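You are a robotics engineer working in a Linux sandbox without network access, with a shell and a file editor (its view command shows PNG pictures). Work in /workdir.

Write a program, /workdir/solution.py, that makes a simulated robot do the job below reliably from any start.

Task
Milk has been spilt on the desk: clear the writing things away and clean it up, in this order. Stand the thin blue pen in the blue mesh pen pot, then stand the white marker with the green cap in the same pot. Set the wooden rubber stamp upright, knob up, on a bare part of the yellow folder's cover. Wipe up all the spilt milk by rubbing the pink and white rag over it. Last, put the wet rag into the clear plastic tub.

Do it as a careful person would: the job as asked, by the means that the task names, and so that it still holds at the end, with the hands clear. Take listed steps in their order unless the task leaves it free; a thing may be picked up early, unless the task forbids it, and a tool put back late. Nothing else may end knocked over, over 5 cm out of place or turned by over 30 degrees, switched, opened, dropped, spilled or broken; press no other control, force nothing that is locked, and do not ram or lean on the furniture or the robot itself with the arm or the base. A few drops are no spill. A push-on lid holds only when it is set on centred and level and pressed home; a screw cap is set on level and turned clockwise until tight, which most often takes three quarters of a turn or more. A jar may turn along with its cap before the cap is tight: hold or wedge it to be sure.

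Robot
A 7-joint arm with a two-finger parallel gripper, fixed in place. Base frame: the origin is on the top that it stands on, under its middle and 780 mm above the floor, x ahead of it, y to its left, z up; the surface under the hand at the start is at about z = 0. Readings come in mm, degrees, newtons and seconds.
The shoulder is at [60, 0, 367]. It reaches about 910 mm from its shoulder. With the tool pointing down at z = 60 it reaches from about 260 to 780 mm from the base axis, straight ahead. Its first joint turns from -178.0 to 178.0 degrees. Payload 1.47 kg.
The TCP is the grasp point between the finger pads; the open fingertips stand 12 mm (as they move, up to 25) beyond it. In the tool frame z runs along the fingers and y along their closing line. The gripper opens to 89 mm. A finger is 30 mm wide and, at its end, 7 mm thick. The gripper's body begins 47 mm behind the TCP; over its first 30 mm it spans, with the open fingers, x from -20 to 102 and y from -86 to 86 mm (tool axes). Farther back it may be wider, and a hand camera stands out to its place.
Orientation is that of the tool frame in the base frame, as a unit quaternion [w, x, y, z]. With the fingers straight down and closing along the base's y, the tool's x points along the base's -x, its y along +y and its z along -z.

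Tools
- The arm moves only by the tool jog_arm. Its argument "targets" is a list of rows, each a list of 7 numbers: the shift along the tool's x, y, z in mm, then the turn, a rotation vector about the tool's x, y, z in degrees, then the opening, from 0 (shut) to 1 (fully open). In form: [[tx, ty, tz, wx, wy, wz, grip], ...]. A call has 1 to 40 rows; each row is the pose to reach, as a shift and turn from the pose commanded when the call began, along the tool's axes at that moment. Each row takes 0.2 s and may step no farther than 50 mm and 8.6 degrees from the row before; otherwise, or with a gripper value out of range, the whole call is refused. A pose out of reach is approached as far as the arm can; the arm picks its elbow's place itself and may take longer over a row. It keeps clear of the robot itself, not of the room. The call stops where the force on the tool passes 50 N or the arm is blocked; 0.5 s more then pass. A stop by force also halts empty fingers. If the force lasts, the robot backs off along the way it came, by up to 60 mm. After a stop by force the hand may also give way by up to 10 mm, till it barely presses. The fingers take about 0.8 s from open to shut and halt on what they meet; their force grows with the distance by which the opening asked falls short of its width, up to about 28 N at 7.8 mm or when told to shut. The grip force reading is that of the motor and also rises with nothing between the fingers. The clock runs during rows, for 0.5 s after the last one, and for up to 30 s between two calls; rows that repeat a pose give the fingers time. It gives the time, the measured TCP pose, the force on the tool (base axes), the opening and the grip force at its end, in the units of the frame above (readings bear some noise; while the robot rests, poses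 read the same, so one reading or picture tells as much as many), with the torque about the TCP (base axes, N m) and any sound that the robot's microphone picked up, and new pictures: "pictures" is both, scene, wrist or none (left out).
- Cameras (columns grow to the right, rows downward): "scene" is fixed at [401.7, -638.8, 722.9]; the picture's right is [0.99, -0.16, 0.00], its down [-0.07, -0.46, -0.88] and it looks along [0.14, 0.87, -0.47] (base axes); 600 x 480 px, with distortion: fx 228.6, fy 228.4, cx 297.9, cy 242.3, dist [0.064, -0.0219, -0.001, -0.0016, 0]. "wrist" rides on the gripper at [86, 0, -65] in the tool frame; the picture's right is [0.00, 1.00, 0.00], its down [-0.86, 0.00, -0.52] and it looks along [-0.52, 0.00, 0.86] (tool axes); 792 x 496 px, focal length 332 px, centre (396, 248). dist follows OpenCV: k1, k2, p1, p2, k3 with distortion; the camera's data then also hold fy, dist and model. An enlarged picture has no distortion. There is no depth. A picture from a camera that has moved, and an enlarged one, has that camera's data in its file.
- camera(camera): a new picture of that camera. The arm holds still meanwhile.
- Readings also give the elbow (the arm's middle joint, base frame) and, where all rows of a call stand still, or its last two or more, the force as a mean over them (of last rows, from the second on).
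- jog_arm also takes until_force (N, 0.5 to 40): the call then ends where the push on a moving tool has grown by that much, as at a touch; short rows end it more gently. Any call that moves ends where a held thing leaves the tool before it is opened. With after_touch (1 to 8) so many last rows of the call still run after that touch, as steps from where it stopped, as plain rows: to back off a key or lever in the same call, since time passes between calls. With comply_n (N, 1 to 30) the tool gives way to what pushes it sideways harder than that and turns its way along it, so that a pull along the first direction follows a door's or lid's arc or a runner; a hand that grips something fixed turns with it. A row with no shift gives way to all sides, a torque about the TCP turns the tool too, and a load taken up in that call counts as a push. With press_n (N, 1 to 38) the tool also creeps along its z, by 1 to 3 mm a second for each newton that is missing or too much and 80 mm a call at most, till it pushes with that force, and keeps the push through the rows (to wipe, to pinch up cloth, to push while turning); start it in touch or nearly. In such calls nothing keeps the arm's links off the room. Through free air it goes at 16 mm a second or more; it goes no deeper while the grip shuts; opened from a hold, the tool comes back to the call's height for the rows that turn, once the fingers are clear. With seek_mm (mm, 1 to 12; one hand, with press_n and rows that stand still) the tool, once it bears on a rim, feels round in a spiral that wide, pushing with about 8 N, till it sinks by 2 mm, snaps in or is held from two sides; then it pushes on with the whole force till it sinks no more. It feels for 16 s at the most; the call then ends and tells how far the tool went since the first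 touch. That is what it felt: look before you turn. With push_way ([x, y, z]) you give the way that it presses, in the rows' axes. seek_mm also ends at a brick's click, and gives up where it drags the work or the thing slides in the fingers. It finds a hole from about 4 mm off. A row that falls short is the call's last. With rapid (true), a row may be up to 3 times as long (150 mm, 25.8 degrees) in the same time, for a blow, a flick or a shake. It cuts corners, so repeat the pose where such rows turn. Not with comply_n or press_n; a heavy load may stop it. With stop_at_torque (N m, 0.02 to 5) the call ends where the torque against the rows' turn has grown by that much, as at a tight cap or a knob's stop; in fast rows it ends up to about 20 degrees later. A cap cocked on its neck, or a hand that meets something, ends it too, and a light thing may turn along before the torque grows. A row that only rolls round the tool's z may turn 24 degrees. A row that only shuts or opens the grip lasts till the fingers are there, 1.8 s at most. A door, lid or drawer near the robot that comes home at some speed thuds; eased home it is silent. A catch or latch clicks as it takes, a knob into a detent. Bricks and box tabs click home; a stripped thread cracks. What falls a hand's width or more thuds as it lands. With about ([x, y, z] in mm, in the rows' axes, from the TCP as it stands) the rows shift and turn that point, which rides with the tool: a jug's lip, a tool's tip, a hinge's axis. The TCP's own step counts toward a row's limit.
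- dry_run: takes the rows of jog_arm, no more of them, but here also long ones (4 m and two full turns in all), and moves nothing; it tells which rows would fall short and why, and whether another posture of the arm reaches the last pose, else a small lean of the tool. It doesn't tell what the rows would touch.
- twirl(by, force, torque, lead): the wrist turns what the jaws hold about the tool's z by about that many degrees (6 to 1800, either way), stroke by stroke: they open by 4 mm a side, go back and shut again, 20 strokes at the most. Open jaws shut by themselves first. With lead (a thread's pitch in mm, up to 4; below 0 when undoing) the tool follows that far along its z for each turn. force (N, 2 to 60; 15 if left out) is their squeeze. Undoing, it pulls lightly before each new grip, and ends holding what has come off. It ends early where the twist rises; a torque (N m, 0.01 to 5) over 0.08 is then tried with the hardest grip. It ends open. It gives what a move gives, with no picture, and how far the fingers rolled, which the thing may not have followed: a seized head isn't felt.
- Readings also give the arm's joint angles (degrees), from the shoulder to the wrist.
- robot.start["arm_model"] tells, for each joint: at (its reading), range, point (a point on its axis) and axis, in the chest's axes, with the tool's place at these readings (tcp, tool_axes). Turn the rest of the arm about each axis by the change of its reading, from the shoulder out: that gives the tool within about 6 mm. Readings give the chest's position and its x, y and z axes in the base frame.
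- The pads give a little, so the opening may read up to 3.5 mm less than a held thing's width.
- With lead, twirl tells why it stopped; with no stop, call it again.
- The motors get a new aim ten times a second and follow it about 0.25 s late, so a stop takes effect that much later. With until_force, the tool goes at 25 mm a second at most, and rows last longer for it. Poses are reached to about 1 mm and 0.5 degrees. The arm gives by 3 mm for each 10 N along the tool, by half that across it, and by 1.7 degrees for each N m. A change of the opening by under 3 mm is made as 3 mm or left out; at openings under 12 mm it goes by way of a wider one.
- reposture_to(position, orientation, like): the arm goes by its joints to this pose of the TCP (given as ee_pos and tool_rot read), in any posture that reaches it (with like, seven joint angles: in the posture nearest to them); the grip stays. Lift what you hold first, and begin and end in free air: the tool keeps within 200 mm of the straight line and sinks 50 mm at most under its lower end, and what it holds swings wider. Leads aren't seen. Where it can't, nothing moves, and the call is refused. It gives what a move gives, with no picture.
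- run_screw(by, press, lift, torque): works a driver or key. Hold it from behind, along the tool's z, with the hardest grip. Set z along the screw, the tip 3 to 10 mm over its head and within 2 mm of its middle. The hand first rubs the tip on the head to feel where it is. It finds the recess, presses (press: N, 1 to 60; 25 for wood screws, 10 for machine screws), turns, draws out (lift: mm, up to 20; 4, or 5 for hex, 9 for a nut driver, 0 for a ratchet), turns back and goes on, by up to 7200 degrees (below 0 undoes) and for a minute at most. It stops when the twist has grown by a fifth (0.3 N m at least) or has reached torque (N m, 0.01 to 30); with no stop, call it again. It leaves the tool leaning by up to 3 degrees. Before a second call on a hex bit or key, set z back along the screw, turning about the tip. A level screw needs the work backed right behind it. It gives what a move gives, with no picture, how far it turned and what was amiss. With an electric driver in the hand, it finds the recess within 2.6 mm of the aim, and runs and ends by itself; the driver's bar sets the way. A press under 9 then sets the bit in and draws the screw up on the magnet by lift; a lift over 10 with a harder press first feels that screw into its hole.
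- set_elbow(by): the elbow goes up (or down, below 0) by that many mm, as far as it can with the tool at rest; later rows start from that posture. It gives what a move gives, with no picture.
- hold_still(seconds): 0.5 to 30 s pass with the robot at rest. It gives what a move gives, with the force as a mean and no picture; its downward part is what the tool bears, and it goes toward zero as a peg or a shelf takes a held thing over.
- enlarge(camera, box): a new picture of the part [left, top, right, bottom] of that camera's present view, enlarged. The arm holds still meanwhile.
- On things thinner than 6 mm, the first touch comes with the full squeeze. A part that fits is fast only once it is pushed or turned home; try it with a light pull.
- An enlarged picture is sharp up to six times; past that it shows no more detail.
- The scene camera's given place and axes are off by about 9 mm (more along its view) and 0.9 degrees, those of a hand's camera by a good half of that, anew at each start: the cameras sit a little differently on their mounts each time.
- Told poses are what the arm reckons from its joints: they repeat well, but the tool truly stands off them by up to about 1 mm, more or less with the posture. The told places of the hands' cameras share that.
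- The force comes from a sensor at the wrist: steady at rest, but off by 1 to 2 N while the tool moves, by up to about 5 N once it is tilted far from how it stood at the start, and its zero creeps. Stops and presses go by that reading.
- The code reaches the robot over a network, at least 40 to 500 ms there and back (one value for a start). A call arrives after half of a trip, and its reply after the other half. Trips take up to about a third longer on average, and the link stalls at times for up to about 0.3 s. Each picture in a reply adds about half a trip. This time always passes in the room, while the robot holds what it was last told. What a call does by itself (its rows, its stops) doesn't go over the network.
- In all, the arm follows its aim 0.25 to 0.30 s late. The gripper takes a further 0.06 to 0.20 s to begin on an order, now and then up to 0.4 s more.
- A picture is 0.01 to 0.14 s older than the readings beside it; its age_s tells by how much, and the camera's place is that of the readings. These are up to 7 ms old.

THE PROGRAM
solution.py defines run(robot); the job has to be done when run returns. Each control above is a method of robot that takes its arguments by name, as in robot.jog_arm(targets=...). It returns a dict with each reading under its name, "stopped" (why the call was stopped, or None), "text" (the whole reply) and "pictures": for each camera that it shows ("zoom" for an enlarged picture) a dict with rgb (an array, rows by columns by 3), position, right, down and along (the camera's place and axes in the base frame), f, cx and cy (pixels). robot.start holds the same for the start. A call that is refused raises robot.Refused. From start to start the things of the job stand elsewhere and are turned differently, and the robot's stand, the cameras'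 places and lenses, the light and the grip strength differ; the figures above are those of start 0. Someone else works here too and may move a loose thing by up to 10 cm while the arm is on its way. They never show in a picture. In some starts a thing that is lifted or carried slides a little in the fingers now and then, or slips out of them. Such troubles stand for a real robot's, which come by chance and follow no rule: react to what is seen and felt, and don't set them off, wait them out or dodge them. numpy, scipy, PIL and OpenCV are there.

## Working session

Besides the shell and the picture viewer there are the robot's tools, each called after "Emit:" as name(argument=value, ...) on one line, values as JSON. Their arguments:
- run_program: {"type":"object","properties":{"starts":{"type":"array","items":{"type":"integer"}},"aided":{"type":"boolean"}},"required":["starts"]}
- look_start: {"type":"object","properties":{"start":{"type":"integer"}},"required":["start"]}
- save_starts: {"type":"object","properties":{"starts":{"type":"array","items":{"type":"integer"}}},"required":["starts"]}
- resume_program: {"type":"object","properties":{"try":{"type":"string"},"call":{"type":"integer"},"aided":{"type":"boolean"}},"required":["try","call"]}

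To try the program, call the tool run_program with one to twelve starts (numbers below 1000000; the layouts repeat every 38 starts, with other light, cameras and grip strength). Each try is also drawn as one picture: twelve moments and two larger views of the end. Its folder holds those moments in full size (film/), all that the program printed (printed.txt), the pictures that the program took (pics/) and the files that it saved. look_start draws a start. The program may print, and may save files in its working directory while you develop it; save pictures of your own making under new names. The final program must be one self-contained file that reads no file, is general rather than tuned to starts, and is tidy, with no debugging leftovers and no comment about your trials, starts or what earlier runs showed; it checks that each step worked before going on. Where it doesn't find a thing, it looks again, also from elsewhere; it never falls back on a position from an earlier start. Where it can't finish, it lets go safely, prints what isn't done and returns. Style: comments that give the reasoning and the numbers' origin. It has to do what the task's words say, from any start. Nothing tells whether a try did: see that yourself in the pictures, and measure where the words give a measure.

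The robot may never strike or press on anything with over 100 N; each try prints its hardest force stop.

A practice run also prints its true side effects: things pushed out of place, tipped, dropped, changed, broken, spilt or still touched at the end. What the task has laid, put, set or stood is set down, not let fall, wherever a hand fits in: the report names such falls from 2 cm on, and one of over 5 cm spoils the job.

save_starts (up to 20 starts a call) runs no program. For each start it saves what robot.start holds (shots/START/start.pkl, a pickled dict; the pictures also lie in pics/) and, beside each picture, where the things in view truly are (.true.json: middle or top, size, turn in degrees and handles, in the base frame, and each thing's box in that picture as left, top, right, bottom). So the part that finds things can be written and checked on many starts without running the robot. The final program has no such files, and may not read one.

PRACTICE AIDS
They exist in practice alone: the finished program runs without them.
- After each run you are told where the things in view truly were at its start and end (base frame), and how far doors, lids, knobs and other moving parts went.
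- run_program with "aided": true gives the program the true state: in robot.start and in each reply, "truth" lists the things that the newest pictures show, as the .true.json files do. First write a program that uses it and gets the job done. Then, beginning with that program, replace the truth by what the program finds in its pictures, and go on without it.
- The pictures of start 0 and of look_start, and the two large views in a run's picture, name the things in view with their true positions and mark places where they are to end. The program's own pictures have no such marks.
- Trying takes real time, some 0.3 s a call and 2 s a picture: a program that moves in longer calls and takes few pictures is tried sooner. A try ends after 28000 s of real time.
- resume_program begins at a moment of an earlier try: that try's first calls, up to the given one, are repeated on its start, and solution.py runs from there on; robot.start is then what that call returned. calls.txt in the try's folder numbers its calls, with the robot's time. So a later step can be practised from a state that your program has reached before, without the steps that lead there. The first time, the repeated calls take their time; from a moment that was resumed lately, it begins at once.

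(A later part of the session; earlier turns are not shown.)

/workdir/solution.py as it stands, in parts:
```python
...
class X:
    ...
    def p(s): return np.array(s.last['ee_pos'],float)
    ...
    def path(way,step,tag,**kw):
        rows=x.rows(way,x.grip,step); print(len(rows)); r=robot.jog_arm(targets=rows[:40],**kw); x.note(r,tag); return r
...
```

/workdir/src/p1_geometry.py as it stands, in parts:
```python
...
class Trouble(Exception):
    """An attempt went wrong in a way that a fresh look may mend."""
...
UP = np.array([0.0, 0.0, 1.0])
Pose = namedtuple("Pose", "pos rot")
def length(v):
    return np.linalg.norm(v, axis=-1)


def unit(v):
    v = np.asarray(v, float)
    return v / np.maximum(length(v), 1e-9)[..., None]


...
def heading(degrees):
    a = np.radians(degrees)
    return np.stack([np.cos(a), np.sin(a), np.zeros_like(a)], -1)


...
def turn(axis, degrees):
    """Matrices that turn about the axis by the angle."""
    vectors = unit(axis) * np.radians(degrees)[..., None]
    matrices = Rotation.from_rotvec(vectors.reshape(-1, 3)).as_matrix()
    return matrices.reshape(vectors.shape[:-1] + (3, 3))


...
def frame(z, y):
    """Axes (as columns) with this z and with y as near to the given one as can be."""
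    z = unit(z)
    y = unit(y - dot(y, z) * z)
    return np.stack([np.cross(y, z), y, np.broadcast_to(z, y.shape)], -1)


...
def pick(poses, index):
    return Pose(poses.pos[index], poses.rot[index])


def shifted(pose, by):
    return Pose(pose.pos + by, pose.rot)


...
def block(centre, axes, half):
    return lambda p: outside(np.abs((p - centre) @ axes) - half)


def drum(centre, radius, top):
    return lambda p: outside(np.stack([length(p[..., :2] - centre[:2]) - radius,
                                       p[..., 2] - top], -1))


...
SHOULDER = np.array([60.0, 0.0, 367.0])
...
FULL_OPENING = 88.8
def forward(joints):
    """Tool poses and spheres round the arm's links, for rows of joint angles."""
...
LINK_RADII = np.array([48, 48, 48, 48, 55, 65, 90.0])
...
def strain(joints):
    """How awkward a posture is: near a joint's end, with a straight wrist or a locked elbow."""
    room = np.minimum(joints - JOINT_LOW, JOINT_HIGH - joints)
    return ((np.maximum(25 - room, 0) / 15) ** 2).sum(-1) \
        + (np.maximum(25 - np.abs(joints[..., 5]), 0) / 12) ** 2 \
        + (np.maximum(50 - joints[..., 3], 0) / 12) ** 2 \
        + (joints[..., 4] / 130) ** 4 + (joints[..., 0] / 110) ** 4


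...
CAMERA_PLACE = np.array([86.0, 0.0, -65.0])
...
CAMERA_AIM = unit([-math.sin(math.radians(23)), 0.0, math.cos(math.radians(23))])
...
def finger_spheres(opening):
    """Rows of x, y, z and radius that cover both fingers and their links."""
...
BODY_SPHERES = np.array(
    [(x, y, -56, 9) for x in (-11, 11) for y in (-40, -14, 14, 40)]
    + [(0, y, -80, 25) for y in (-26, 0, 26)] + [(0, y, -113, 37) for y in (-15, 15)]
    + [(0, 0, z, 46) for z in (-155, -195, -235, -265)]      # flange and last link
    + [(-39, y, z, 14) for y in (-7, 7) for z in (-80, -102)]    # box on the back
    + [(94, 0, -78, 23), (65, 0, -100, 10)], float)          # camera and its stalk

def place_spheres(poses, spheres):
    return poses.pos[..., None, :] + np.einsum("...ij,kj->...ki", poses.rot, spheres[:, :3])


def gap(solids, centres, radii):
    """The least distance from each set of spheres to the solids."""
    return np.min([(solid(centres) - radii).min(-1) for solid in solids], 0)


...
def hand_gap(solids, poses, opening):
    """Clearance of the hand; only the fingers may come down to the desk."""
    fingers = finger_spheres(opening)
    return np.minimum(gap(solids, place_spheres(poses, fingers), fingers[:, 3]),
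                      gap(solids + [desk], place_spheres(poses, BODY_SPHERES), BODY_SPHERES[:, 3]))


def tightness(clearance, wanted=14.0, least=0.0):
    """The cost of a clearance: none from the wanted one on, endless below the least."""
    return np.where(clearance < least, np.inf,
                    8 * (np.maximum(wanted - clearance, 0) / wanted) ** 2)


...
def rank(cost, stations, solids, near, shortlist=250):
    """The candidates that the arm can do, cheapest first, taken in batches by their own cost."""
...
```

View /workdir/tmp/a.png

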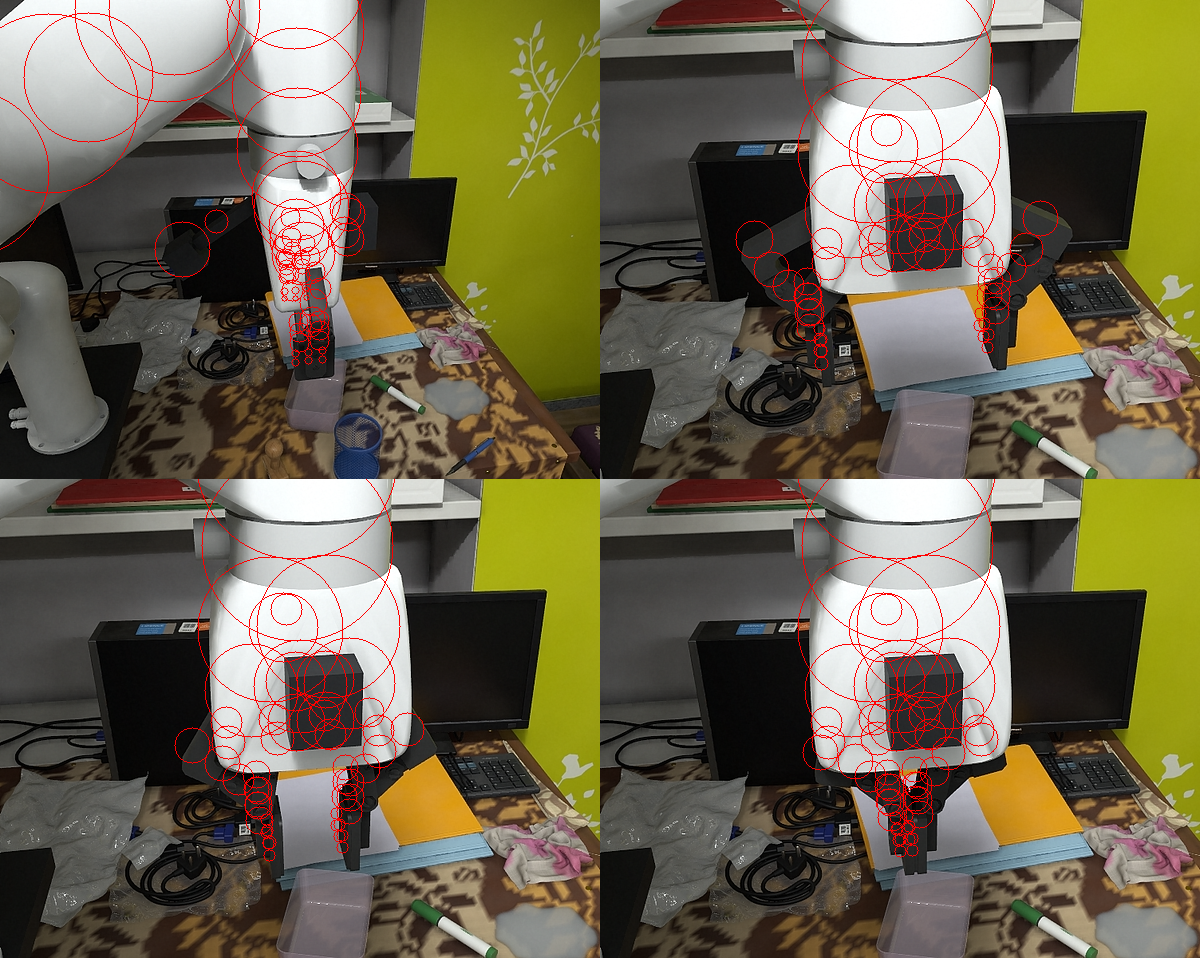

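```bash
cd /workdir; python3 - <<'E'
s=open('src/p1_geometry.py').read()
s=s.replace("""    + [(0, 0, z, 46) for z in (-155, -195, -235, -265)]      # flange and last link
""","""    + [(0, 0, z, 46) for z in (-155, -195, -235, -265)]      # flange and last link
    + [(0, -45, -140, 11)]                                   # cable socket
""")
open('src/p1_geometry.py','w').write(s)
E
cat > src/p2_arm.py <<'E'


# ----------------------------------------------------------------------------------
# Moving the arm
# ----------------------------------------------------------------------------------

# The robot's own stand, measured in wrist pictures: a raised plate and the arm's column.
STAND = [block(np.array([0.0, 53.0, 82.0]), np.eye(3), np.array([135.0, 176.0, 16.0])),
         drum(np.zeros(3), 115, 70), drum(SHOULDER, 64, 112), drum(SHOULDER, 55, 300)]
NO_LOAD = np.zeros((0, 4))


class Arm:
    """The robot's tools, spoken to in base-frame poses and in millimetres of opening."""

    def __init__(self, robot):
        self.robot = robot
        self.reply = robot.start
        self.opening = FULL_OPENING      # as last asked
        self.load = NO_LOAD              # spheres round the held thing, in tool axes

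    @property
    def pose(self):
        w, x, y, z = self.reply["tool_rot"]
        return Pose(np.array(self.reply["ee_pos"], float),
                    Rotation.from_quat([x, y, z, w]).as_matrix())

    @property
    def joints(self):
        return np.array(self.reply["joint angles"], float)

    @property
    def width(self):
        return self.reply["gripper_width"]

    def rows(self, path, speed):
        """jog_arm rows along straight lines through the poses; a row lasts 0.2 s."""
        origin = before = self.pose
        rows = []
        for pose in path:
            shift = pose.pos - before.pos
            spin = Rotation.from_matrix(before.rot.T @ pose.rot).as_rotvec()
            count = max(1, math.ceil(max(length(shift) / (0.2 * speed),
                                         math.degrees(length(spin)) / 7)))
            for share in np.arange(1, count + 1) / count:
                rot = origin.rot.T @ before.rot @ Rotation.from_rotvec(share * spin).as_matrix()
                rows.append([*(before.pos + share * shift - origin.pos) @ origin.rot,
                             *Rotation.from_matrix(rot).as_rotvec(degrees=True),
                             self.opening / FULL_OPENING])
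            before = pose
        return np.array(rows).tolist()

    def follow(self, *path, speed=170, **options):
        """Moves through the poses, which must fit one call; tells whether nothing stopped it."""
        rows = self.rows(path, speed)
        self.reply = self.robot.jog_arm(targets=rows[:40], **options)
        return len(rows) <= 40 and not self.reply["stopped"]

    def can_follow(self, *path):
        reply = self.robot.dry_run(targets=self.rows(path, 240)[:40])
        return "would fall short" not in reply

    def move_by(self, shift, **options):
        return self.follow(shifted(self.pose, shift), **options)

    def set_jaws(self, opening):
        self.opening = min(opening, FULL_OPENING)
        self.reply = self.robot.jog_arm(targets=[[0] * 6 + [self.opening / FULL_OPENING]])

    def rest(self, seconds=0.5):
        """Waits, and gives the mean force on the tool."""
        self.reply = self.robot.hold_still(seconds=seconds)
        return np.array(self.reply["ft_force"], float)

    def way_gap(self, postures, solids):
        """The least clearance of arm, hand and load as the joints go through the postures."""
        joints = np.vstack([np.linspace(a, b, 16) for a, b in zip(postures, postures[1:])])
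        poses, links = forward(joints)
        spheres = np.vstack([finger_spheres(self.width), BODY_SPHERES, self.load])
        return np.minimum(gap(solids + [desk], place_spheres(poses, spheres), spheres[:, 3]),
                          gap(solids + [desk], links, LINK_RADII)).min()

    def travel(self, goal, solids):
        """Goes to a posture by the joints, with the shoulder raised on the way where need be."""
        start, raised = self.joints, np.array([0, -1, 0, 0, 0, 0, 0])
        ways = [[start, goal]]
        for lift in (8, 16, 26, 38):
            ways += [[start, start + share * (goal - start) + lift * raised, goal]
                     for share in (0.5, 0.25, 0.75)]
            ways += [[start, start + lift * raised, goal + lift * raised, goal]]
        enough = min(30, self.way_gap([start, start], solids) - 1,
                     self.way_gap([goal, goal], solids) - 1)
        for way in ways:
            if self.way_gap(way, solids) >= enough and all(map(self.take_posture, way[1:])):
                return
        raise Trouble("no clear way to the next pose")

    def take_posture(self, joints):
        """One reposture_to call; False where the robot refuses it."""
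        pose = pick(forward([joints])[0], 0)
        x, y, z, w = Rotation.from_matrix(pose.rot).as_quat().tolist()
        try:
            self.reply = self.robot.reposture_to(position=pose.pos.tolist(),
                                                 orientation=[w, x, y, z], like=joints.tolist())
        except self.robot.Refused:
            return False
        if self.reply["stopped"]:
            raise Trouble("the arm was stopped on its way: " + self.reply["stopped"])
        return True
E
cat > dev/x_survey.py <<'E'

import pickle
def aim_poses(eye,target,rolls,up):
    d=unit(target-eye); A=frame(CAMERA_AIM,np.array([0,1.,0]))
    R=turn(d,np.array(rolls,float))@frame(d,np.cross(d,up))@A.T
    return Pose(eye-R@CAMERA_PLACE,R)
def run(robot):
    arm=Arm(robot); T={t['name']:t for t in robot.start['truth']}; out=[robot.start['pictures']['wrist']]
    solids=STAND+[lambda p:p[...,2]-150]
    def view(eye,target,roll,up):
        P=aim_poses(np.array(eye,float),np.array(target,float),[roll,roll-15,roll+15,roll-30,roll+30],up)
        o=rank(np.array([0,1,1,3,3.])+tightness(hand_gap(solids,P,88.8),30),[P],solids,arm.joints)
        if not o: print('none',eye); return
        arm.travel(o[0].joints,solids); print(arm.reply['t'],np.round(o[0].joints),arm.reply['joint angles'],np.round(o[0].cost,1))
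        r=robot.camera(camera='wrist'); out.append(r['pictures']['wrist'])
        for t in r['truth']: T[t['name']]=t
    view([480,0,620],[540,0,0],0,heading(0.))
    az=T['yellow folder']['yaw']-6; Z=turn(UP,az)
    up=heading(az)
    view(Z@[680,130,430],Z@[760,130,0],0,up)
    view(Z@[560,-110,400],Z@[600,0,0],-90,up)
    view(Z@[450,110,400],Z@[480,60,0],0,up)
    view(Z@[340,-80,380],Z@[300,0,0],0,up)
    view(Z@[330,90,380],Z@[230,20,0],0,up)
    pickle.dump((T,out),open('survey.pkl','wb'))
E
cat src/p1_geometry.py src/p2_arm.py dev/x_survey.py > solution.py
```

```text
(no output)
```

Emit:
run_program(starts=[73,41], aided=true)

```text
start 73: the program crashed; ended at 45 s after 38 calls; force stops 0; side effects: none; picture: runs/007_start73/film.png
truly, at the start (base frame, mm): pen middle [697.0, -78.0, 5.0], turned 130.0 degrees; pen pot middle [416.0, -83.0, 49.0], turned 53.0 degrees; marker pen middle [574.0, 94.0, 9.0], turned -44.0 degrees; rubber stamp middle [157.0, -10.0, 39.0], turned 82.0 degrees; yellow folder middle [553.0, 370.0, 25.0], turned 6.0 degrees; pink rag middle [817.0, 219.0, 8.0], its own corners [[751.0, 137.0, 1.0], [873.0, 185.0, 1.0], [892.0, 296.0, 5.0], [740.0, 297.0, 1.0]], 46% lying open; clear tub middle [450.0, 70.0, 30.0], turned 0.0 degrees; computer case middle [275.0, 544.0, 145.0], turned -5.0 degrees; far lead connector middle [351.0, 349.0, 9.0], turned -92.0 degrees; near video lead plug middle [319.0, 337.0, 8.0], turned -98.0 degrees; far lead plug middle [325.0, 429.0, 20.0], turned 150.0 degrees; far power lead middle [304.0, 420.0, 6.0]; small bubble wrap scrap middle [205.0, 315.0, 18.0], its own corners [[190.0, 261.0, 10.0], [258.0, 296.0, 29.0], [219.0, 368.0, 7.0], [152.0, 331.0,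 3.0]], 95% lying open; near lead connector middle [232.0, 304.0, 9.0], turned -84.0 degrees; near lead plug middle [267.0, 259.0, 20.0], turned 125.0 degrees; middle paper sheet middle [485.0, 340.0, 26.0], its own corners [[402.0, 222.0, 14.0], [596.0, 248.0, 17.0], [567.0, 458.0, 37.0], [373.0, 431.0, 35.0]], 100% lying open
truly, at the end (base frame, mm): pen middle [697.0, -78.0, 5.0], turned 130.0 degrees; pen pot middle [416.0, -83.0, 49.0], turned 53.0 degrees; marker pen middle [574.0, 94.0, 9.0], turned -44.0 degrees; rubber stamp middle [157.0, -10.0, 39.0], turned 82.0 degrees; yellow folder middle [553.0, 370.0, 25.0], turned 6.0 degrees; pink rag middle [817.0, 219.0, 8.0], its own corners [[751.0, 137.0, 1.0], [873.0, 185.0, 1.0], [892.0, 296.0, 5.0], [740.0, 297.0, 1.0]], 46% lying open; clear tub middle [450.0, 70.0, 30.0], turned 0.0 degrees
truly, parts that move: lower blue folder cover turns from 0 (shut) to 178 (open) degrees: -0 at the start, -0 to -0 on the way, -0 at the end; upper blue folder cover turns from 0 (shut) to 178 (open) degrees: -0 at the start, -0 to -0 on the way, -0 at the end; yellow folder cover turns from 0 (shut) to 178 (open) degrees: -0 at the start, -0 to -0 on the way, -0 at the end
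3.3 [  0. -41.   0. 130.   0.  62.   0.] [-0.2, -40.7, 0.1, 130.5, 0.2, 61.8, -0.3] 0.7
5.6 [ 13.   7.   0. 122. -21.  20.  31.] [9.8, 7.1, 3.3, 121.4, -22.1, 20.3, 31.7] 0.3
10.0 [ -30.   22.    0.   97.   36.   79. -133.] [-30.6, 22.5, 0.9, 97.1, 35.9, 79.3, -132.9] 1.2
14.6 [ 22. -36.   0. 161. -29.  35.  41.] [22.9, -36.4, -0.9, 161.3, -29.2, 35.4, 41.2] 1.5
Traceback (most recent call last):
  File "solution.py", line 454, in run
    view(Z@[340,-80,380],Z@[300,0,0],0,up)
    ~~~~^^^^^^^^^^^^^^^^^^^^^^^^^^^^^^^^^^
  File "solution.py", line 445, in view
    arm.travel(o[0].joints,solids); print(arm.reply['t'],np.round(o[0].joints),arm.reply['joint angles'],np.round(o[0].cost,1))
    ~~~~~~~~~~^^^^^^^^^^^^^^^^^^^^
  File "solution.py", line 418, in travel
    raise Trouble("no clear way to the next pose")
<run_path>.Trouble: no clear way to the next pose

start 41: the program crashed; ended at 35 s after 29 calls; force stops 0; side effects: none; picture: runs/007_start41/film.png
truly, at the start (base frame, mm): pen middle [455.0, -582.0, 5.0], turned 124.0 degrees; pen pot middle [405.0, -429.0, 49.0], turned -155.0 degrees; marker pen middle [477.0, -357.0, 9.0], turned -22.0 degrees; rubber stamp middle [81.0, -177.0, 39.0], turned -45.0 degrees; yellow folder middle [653.0, -129.0, 25.0], turned -39.0 degrees; pink rag middle [732.0, -422.0, 8.0], its own corners [[628.0, -434.0, 1.0], [748.0, -486.0, 1.0], [840.0, -421.0, 5.0], [733.0, -313.0, 1.0]], 46% lying open; clear tub middle [205.0, -266.0, 30.0], turned -69.0 degrees; top paper sheet middle [583.0, -104.0, 26.0], its own corners [[440.0, -124.0, 14.0], [593.0, -247.0, 16.0], [725.0, -83.0, 37.0], [573.0, 40.0, 35.0]], 100% lying open; middle paper sheet middle [583.0, -102.0, 26.0], its own corners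 [[441.0, -127.0, 14.0], [597.0, -245.0, 17.0], [725.0, -77.0, 37.0], [569.0, 41.0, 35.0]], 100% lying open; bottom paper sheet middle [583.0, -105.0, 25.0], its own corners [[440.0, -120.0, 14.0], [588.0, -249.0, 15.0], [726.0, -90.0, 36.0], [579.0, 39.0, 35.0]], 100% lying open; video lead middle [533.0, -98.0, 4.0]; near lead plug middle [372.0, -6.0, 20.0], turned 80.0 degrees; near video lead plug middle [464.0, 13.0, 8.0], turned -143.0 degrees; far lead connector middle [495.0, -2.0, 9.0], turned -137.0 degrees; crumpled plastic bag middle [359.0, -11.0, 4.0], its own corners [[225.0, 0.0, 7.0], [365.0, -126.0, 0.0], [492.0, -26.0, 1.0], [350.0, 114.0, 0.0]], 80% lying open; near power lead middle [341.0, -7.0, 6.0]
truly, at the end (base frame, mm): pen middle [455.0, -582.0, 5.0], turned 124.0 degrees; pen pot middle [405.0, -429.0, 49.0], turned -155.0 degrees; marker pen middle [477.0, -357.0, 9.0], turned -22.0 degrees; rubber stamp middle [81.0, -177.0, 39.0], turned -45.0 degrees; yellow folder middle [653.0, -129.0, 25.0], turned -39.0 degrees; pink rag middle [732.0, -422.0, 8.0], its own corners [[628.0, -434.0, 1.0], [748.0, -486.0, 1.0], [840.0, -421.0, 5.0], [733.0, -313.0, 1.0]], 46% lying open; clear tub middle [205.0, -266.0, 30.0], turned -69.0 degrees
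truly, parts that move: lower blue folder cover turns from 0 (shut) to 178 (open) degrees: -0 at the start, -0 to -0 on the way, -0 at the end; upper blue folder cover turns from 0 (shut) to 178 (open) degrees: -0 at the start, -0 to -0 on the way, -0 at the end; yellow folder cover turns from 0 (shut) to 178 (open) degrees: -0 at the start, -0 to -0 on the way, -0 at the end
3.4 [  0. -41.   0. 130.   0.  62.   0.] [0.1, -40.8, -0.1, 130.5, 0.1, 61.8, -0.3] 0.7
5.5 [-37.   8.   0. 120. -15.  19.  21.] [-36.2, 8.6, -0.3, 120.2, -14.6, 18.7, 21.0] 0.4
9.6 [ -78.   30.    0.   86.   35.   84. -133.] [-78.9, 29.6, 1.3, 86.3, 34.4, 83.5, -133.0] 1.3
13.8 [-32. -36.   0. 162. -24.  30.  29.] [-32.7, -35.8, 0.2, 162.1, -24.0, 30.1, 29.0] 1.3
Traceback (most recent call last):
  File "solution.py", line 454, in run
    view(Z@[340,-80,380],Z@[300,0,0],0,up)
    ~~~~^^^^^^^^^^^^^^^^^^^^^^^^^^^^^^^^^^
  File "solution.py", line 445, in view
    arm.travel(o[0].joints,solids); print(arm.reply['t'],np.round(o[0].joints),arm.reply['joint angles'],np.round(o[0].cost,1))
    ~~~~~~~~~~^^^^^^^^^^^^^^^^^^^^
  File "solution.py", line 418, in travel
    raise Trouble("no clear way to the next pose")
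<run_path>.Trouble: no clear way to the next pose
```

```bash
cd /workdir; sed -n 8,13p runs/007_start73/calls.txt; cat > dev/x_self.py <<'E'

def run(robot):
    arm=Arm(robot)
    home=np.array([0,-10,0,120,0,70,0.]); arm.take_posture(home)
    for q in ([0,-30,0,165,0,35,0],[0,-30,0,170,0,35,0],[0,-30,0,176,0,35,0],[0,-50,0,165,0,35,0],[0,-50,0,172,0,20,0],[0,-50,0,165,40,35,0],[0,-50,0,165,-40,35,0],[0,-50,0,172,-40,35,0],[0,-50,0,172,40,35,0],[0,-60,0,150,0,35,0],[0,-75,0,150,0,35,0],
              [0,-20,0,150,0,90,0],[0,-20,0,130,0,120,0],[0,-20,0,100,0,150,0],[0,-20,0,130,0,-60,0],[0,-20,0,130,0,-85,0],[0,-20,0,130,0,-85,170]):
        q=np.array(q,float); pose=pick(forward([q])[0],0); x,y,z,w=Rotation.from_matrix(pose.rot).as_quat().tolist()
        try:
            arm.reply=robot.reposture_to(position=pose.pos.tolist(),orientation=[w,x,y,z],like=q.tolist()); print(q,pose.pos.round(),arm.reply['joint angles'],arm.reply['stopped'])
        except robot.Refused as e: print(q,pose.pos.round(),'REFUSED',str(e)[:200])
E
cat src/p1_geometry.py src/p2_arm.py dev/x_self.py > solution.py
```

```text
8 14.8 s camera
9 16.8 s reposture_to
10 18.3 s reposture_to
11 19.9 s reposture_to
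12 21.8 s reposture_to
13 23.3 s reposture_to
```

Emit:
run_program(starts=[0])

```text
start 0: the program ran to its end; ended at 31 s after 18 calls; force stops 0; side effects: none; picture: runs/008_start0/film.png
truly, at the start (base frame, mm): pen middle [765.0, -99.0, 5.0], turned -153.0 degrees; pen pot middle [550.0, -91.0, 49.0], turned -139.0 degrees; marker pen middle [677.0, 70.0, 9.0], turned 126.0 degrees; rubber stamp middle [406.0, -73.0, 39.0], turned -75.0 degrees; yellow folder middle [603.0, 370.0, 25.0], turned 6.0 degrees; pink rag middle [867.0, 219.0, 8.0], its own corners [[801.0, 137.0, 1.0], [923.0, 185.0, 1.0], [942.0, 296.0, 5.0], [790.0, 297.0, 1.0]], 46% lying open; clear tub middle [505.0, 77.0, 30.0], turned -17.0 degrees
truly, at the end (base frame, mm): pen middle [765.0, -99.0, 5.0], turned -153.0 degrees; pen pot middle [550.0, -91.0, 49.0], turned -139.0 degrees; marker pen middle [677.0, 70.0, 9.0], turned 126.0 degrees; rubber stamp middle [406.0, -73.0, 39.0], turned -75.0 degrees; yellow folder middle [603.0, 370.0, 25.0], turned 6.0 degrees; pink rag middle [867.0, 219.0, 8.0], its own corners [[801.0, 137.0, 1.0], [923.0, 185.0, 1.0], [942.0, 296.0, 5.0], [790.0, 297.0, 1.0]], 46% lying open; clear tub middle [505.0, 77.0, 30.0], turned -17.0 degrees
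[  0. -30.   0. 165.   0.  35.   0.] [374.   0. 230.] [0.7, -29.7, -0.9, 164.8, -0.7, 35.1, 0.5] None
[  0. -30.   0. 170.   0.  35.   0.] [336.   0. 195.] [0.8, -30.0, -1.1, 170.1, -0.6, 34.7, 0.1] None
[  0. -30.   0. 176.   0.  35.   0.] [286.   0. 158.] [0.6, -30.0, -0.9, 176.1, -0.8, 35.0, 0.3] None
[  0. -50.   0. 165.   0.  35.   0.] [402.   0. 345.] [0.5, -49.7, -0.5, 164.9, -0.8, 35.1, 0.5] None
[  0. -50.   0. 172.   0.  20.   0.] [413.   0. 332.] [0.3, -49.9, -0.6, 172.0, -1.0, 20.1, 0.5] None
[  0. -50.   0. 165.  40.  35.   0.] [410.  51. 362.] [0.7, -50.0, -0.6, 165.1, 39.6, 34.7, 0.4] None
[  0. -50.   0. 165. -40.  35.   0.] [410. -51. 362.] [-0.4, -49.9, 0.4, 165.0, -39.5, 35.0, -0.3] None
[  0. -50.   0. 172. -40.  35.   0.] [377. -51. 298.] [-0.4, -50.1, 0.8, 172.2, -39.8, 34.8, 0.2] None
[  0. -50.   0. 172.  40.  35.   0.] [377.  51. 298.] [1.0, -49.7, -1.3, 171.9, 38.6, 34.8, 0.7] None
[  0. -60.   0. 150.   0.  35.   0.] [421.   0. 557.] [-0.3, -59.9, 0.3, 149.7, 0.0, 35.3, 0.1] None
[  0. -75.   0. 150.   0.  35.   0.] [359.   0. 644.] [67.8, -54.1, -7.4, 125.5, 113.0, -71.3, -118.2] None
[  0. -20.   0. 150.   0.  90.   0.] [221.   0. 261.] [-0.5, -20.3, 0.3, 150.2, 0.1, 89.9, -0.2] None
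[  0. -20.   0. 130.   0. 120.   0.] [217.   0. 399.] [-0.4, -20.2, 0.2, 130.1, 0.0, 120.0, -0.3] None
[  0. -20.   0. 100.   0. 150.   0.] [193.   0. 579.] [-0.4, -20.2, 0.2, 100.1, 0.0, 149.9, -0.3] None
[  0. -20.   0. 130.   0. -60.   0.] [498.   0. 833.] REFUSED it found no way there; nothing moved
[  0. -20.   0. 130.   0. -85.   0.] [393.   0. 872.] REFUSED it found no way there; nothing moved
[  0. -20.   0. 130.   0. -85. 170.] [393.   0. 872.] REFUSED it found no way there; nothing moved
```

```bash
cd /workdir; cat src/p1_geometry.py src/p2_arm.py dev/x_survey.py > tmp/s.py; python3 - <<'E'
import sys; sys.path.insert(0,'tmp')
from s import *
np.set_printoptions(precision=0,suppress=True,linewidth=150)
solids=STAND+[lambda p:p[...,2]-150]
for eye,target in(([340,-80,380],[300,0,0]),([330,90,380],[230,20,0]),([450,-70,380],[300,0,0]),([420,90,360],[230,20,0])):
    P=aim_poses(np.array(eye,float),np.array(target,float),[0,-15,15,-30,30],heading(0.))
    o=rank(np.array([0,1,1,3,3.])+tightness(hand_gap(solids,P,88.8),30),[P],solids,np.array([22,-36,0,161,-29,35,41]))
    for k in o[:2]: print(k, P.pos[k.index])
E
sed -n 14,40p runs/007_start73/calls.txt | tr '\n' ';'
```

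```text
Option(cost=np.float64(1.3091416526915423), index=np.int64(0), joints=array([-34., -65.,  -0., 171.,  21.,  67., -39.])) [277. -62. 294.]
Option(cost=np.float64(2.077035947388895), index=np.int64(1), joints=array([-42., -55.,  -0., 167.,  26.,  69., -64.])) [279. -76. 291.]
Option(cost=np.float64(0.4549419953809819), index=np.int64(0), joints=array([ 36., -60.,   0., 165., -14.,  75.,  39.])) [255.  76. 304.]
Option(cost=np.float64(1.2383708921424414), index=np.int64(2), joints=array([ 43., -51.,   0., 162., -18.,  76.,  62.])) [256.  90. 301.]
Option(cost=np.float64(0.1813981696217975), index=np.int64(0), joints=array([-18., -30.,   0., 147.,  12.,  65., -23.])) [366. -58. 313.]
Option(cost=np.float64(1.073663471289841), index=np.int64(2), joints=array([-11., -31.,   0., 148.,   5.,  64.,   0.])) [368. -44. 315.]
Option(cost=np.float64(0.05886709915605264), index=np.int64(0), joints=array([ 23., -30.,   0., 148.,  -9.,  71.,  27.])) [329.  79. 303.]
Option(cost=np.float64(1.059130768659736), index=np.int64(1), joints=array([ 16., -32.,   0., 149.,  -4.,  70.,   5.])) [331.  65. 305.]
14 25.1 s reposture_to;15 27.4 s reposture_to;16 29.3 s reposture_to;17 30.7 s reposture_to;18 32.6 s reposture_to;19 34.9 s reposture_to;20 39.8 s reposture_to;21 44.8 s reposture_to;
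```

```bash
cd /workdir; python3 - <<'E'
s=open('src/p2_arm.py').read()
s=s.replace("""# The robot's own stand, measured in wrist pictures: a raised plate and the arm's column.""","""# The robot's own stand, measured in wrist pictures: a raised plate on a round foot,
# the arm's column, and a pole behind it.""")
s=s.replace("""drum(SHOULDER, 64, 112), drum(SHOULDER, 55, 300)]""","""drum(SHOULDER, 64, 112), drum(SHOULDER, 55, 300),
         drum(np.array([-104.0, 179.0]), 35, 1200)]""")
s=s.replace('''"""Goes to a posture by the joints, with the shoulder raised on the way where need be."""''','''"""Goes to a posture by the joints, with the shoulder raised on the way where need be.

        Tells whether there was a way.
        """''')
s=s.replace("""            if self.way_gap(way, solids) >= enough and all(map(self.take_posture, way[1:])):
                return
        raise Trouble("no clear way to the next pose")""","""            if self.way_gap(way, solids) >= enough:
                return all(map(self.take_posture, way[1:]))
        return False""")
open('src/p2_arm.py','w').write(s)
s=open('src/p1_geometry.py').read()
s=s.replace("""        + (joints[..., 4] / 130) ** 4""","""        + (np.maximum(-40 - joints[..., 1], 0) / 10) ** 2 \\
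        + (joints[..., 4] / 130) ** 4""")
s=s.replace('''"""How awkward a posture is: near a joint's end, with a straight wrist or a locked elbow."""''','''"""How awkward a posture is: a joint near its end, a straight wrist or elbow, leaning back."""''')
open('src/p1_geometry.py','w').write(s)
s=open('dev/x_survey.py').read()
s=s[:s.index("    view(Z@[680")]+"""    view(Z@[680,130,430],Z@[760,130,0],0,up)
    view(Z@[600,-110,400],Z@[600,0,0],-90,up)
    view(Z@[520,110,400],Z@[500,60,0],0,up)
    view(Z@[450,-80,380],Z@[330,0,0],0,up)
    view(Z@[410,90,360],Z@[250,20,0],0,up)
    pickle.dump((T,out),open('survey.pkl','wb'))
"""
s=s.replace("print(arm.reply['t'],np.round(o[0].joints),arm.reply['joint angles'],np.round(o[0].cost,1))","").replace("solids); \n","solids)\n")
open('dev/x_survey.py','w').write(s)
E
cat src/p1_geometry.py src/p2_arm.py dev/x_survey.py > solution.py
```

```text
(no output)
```

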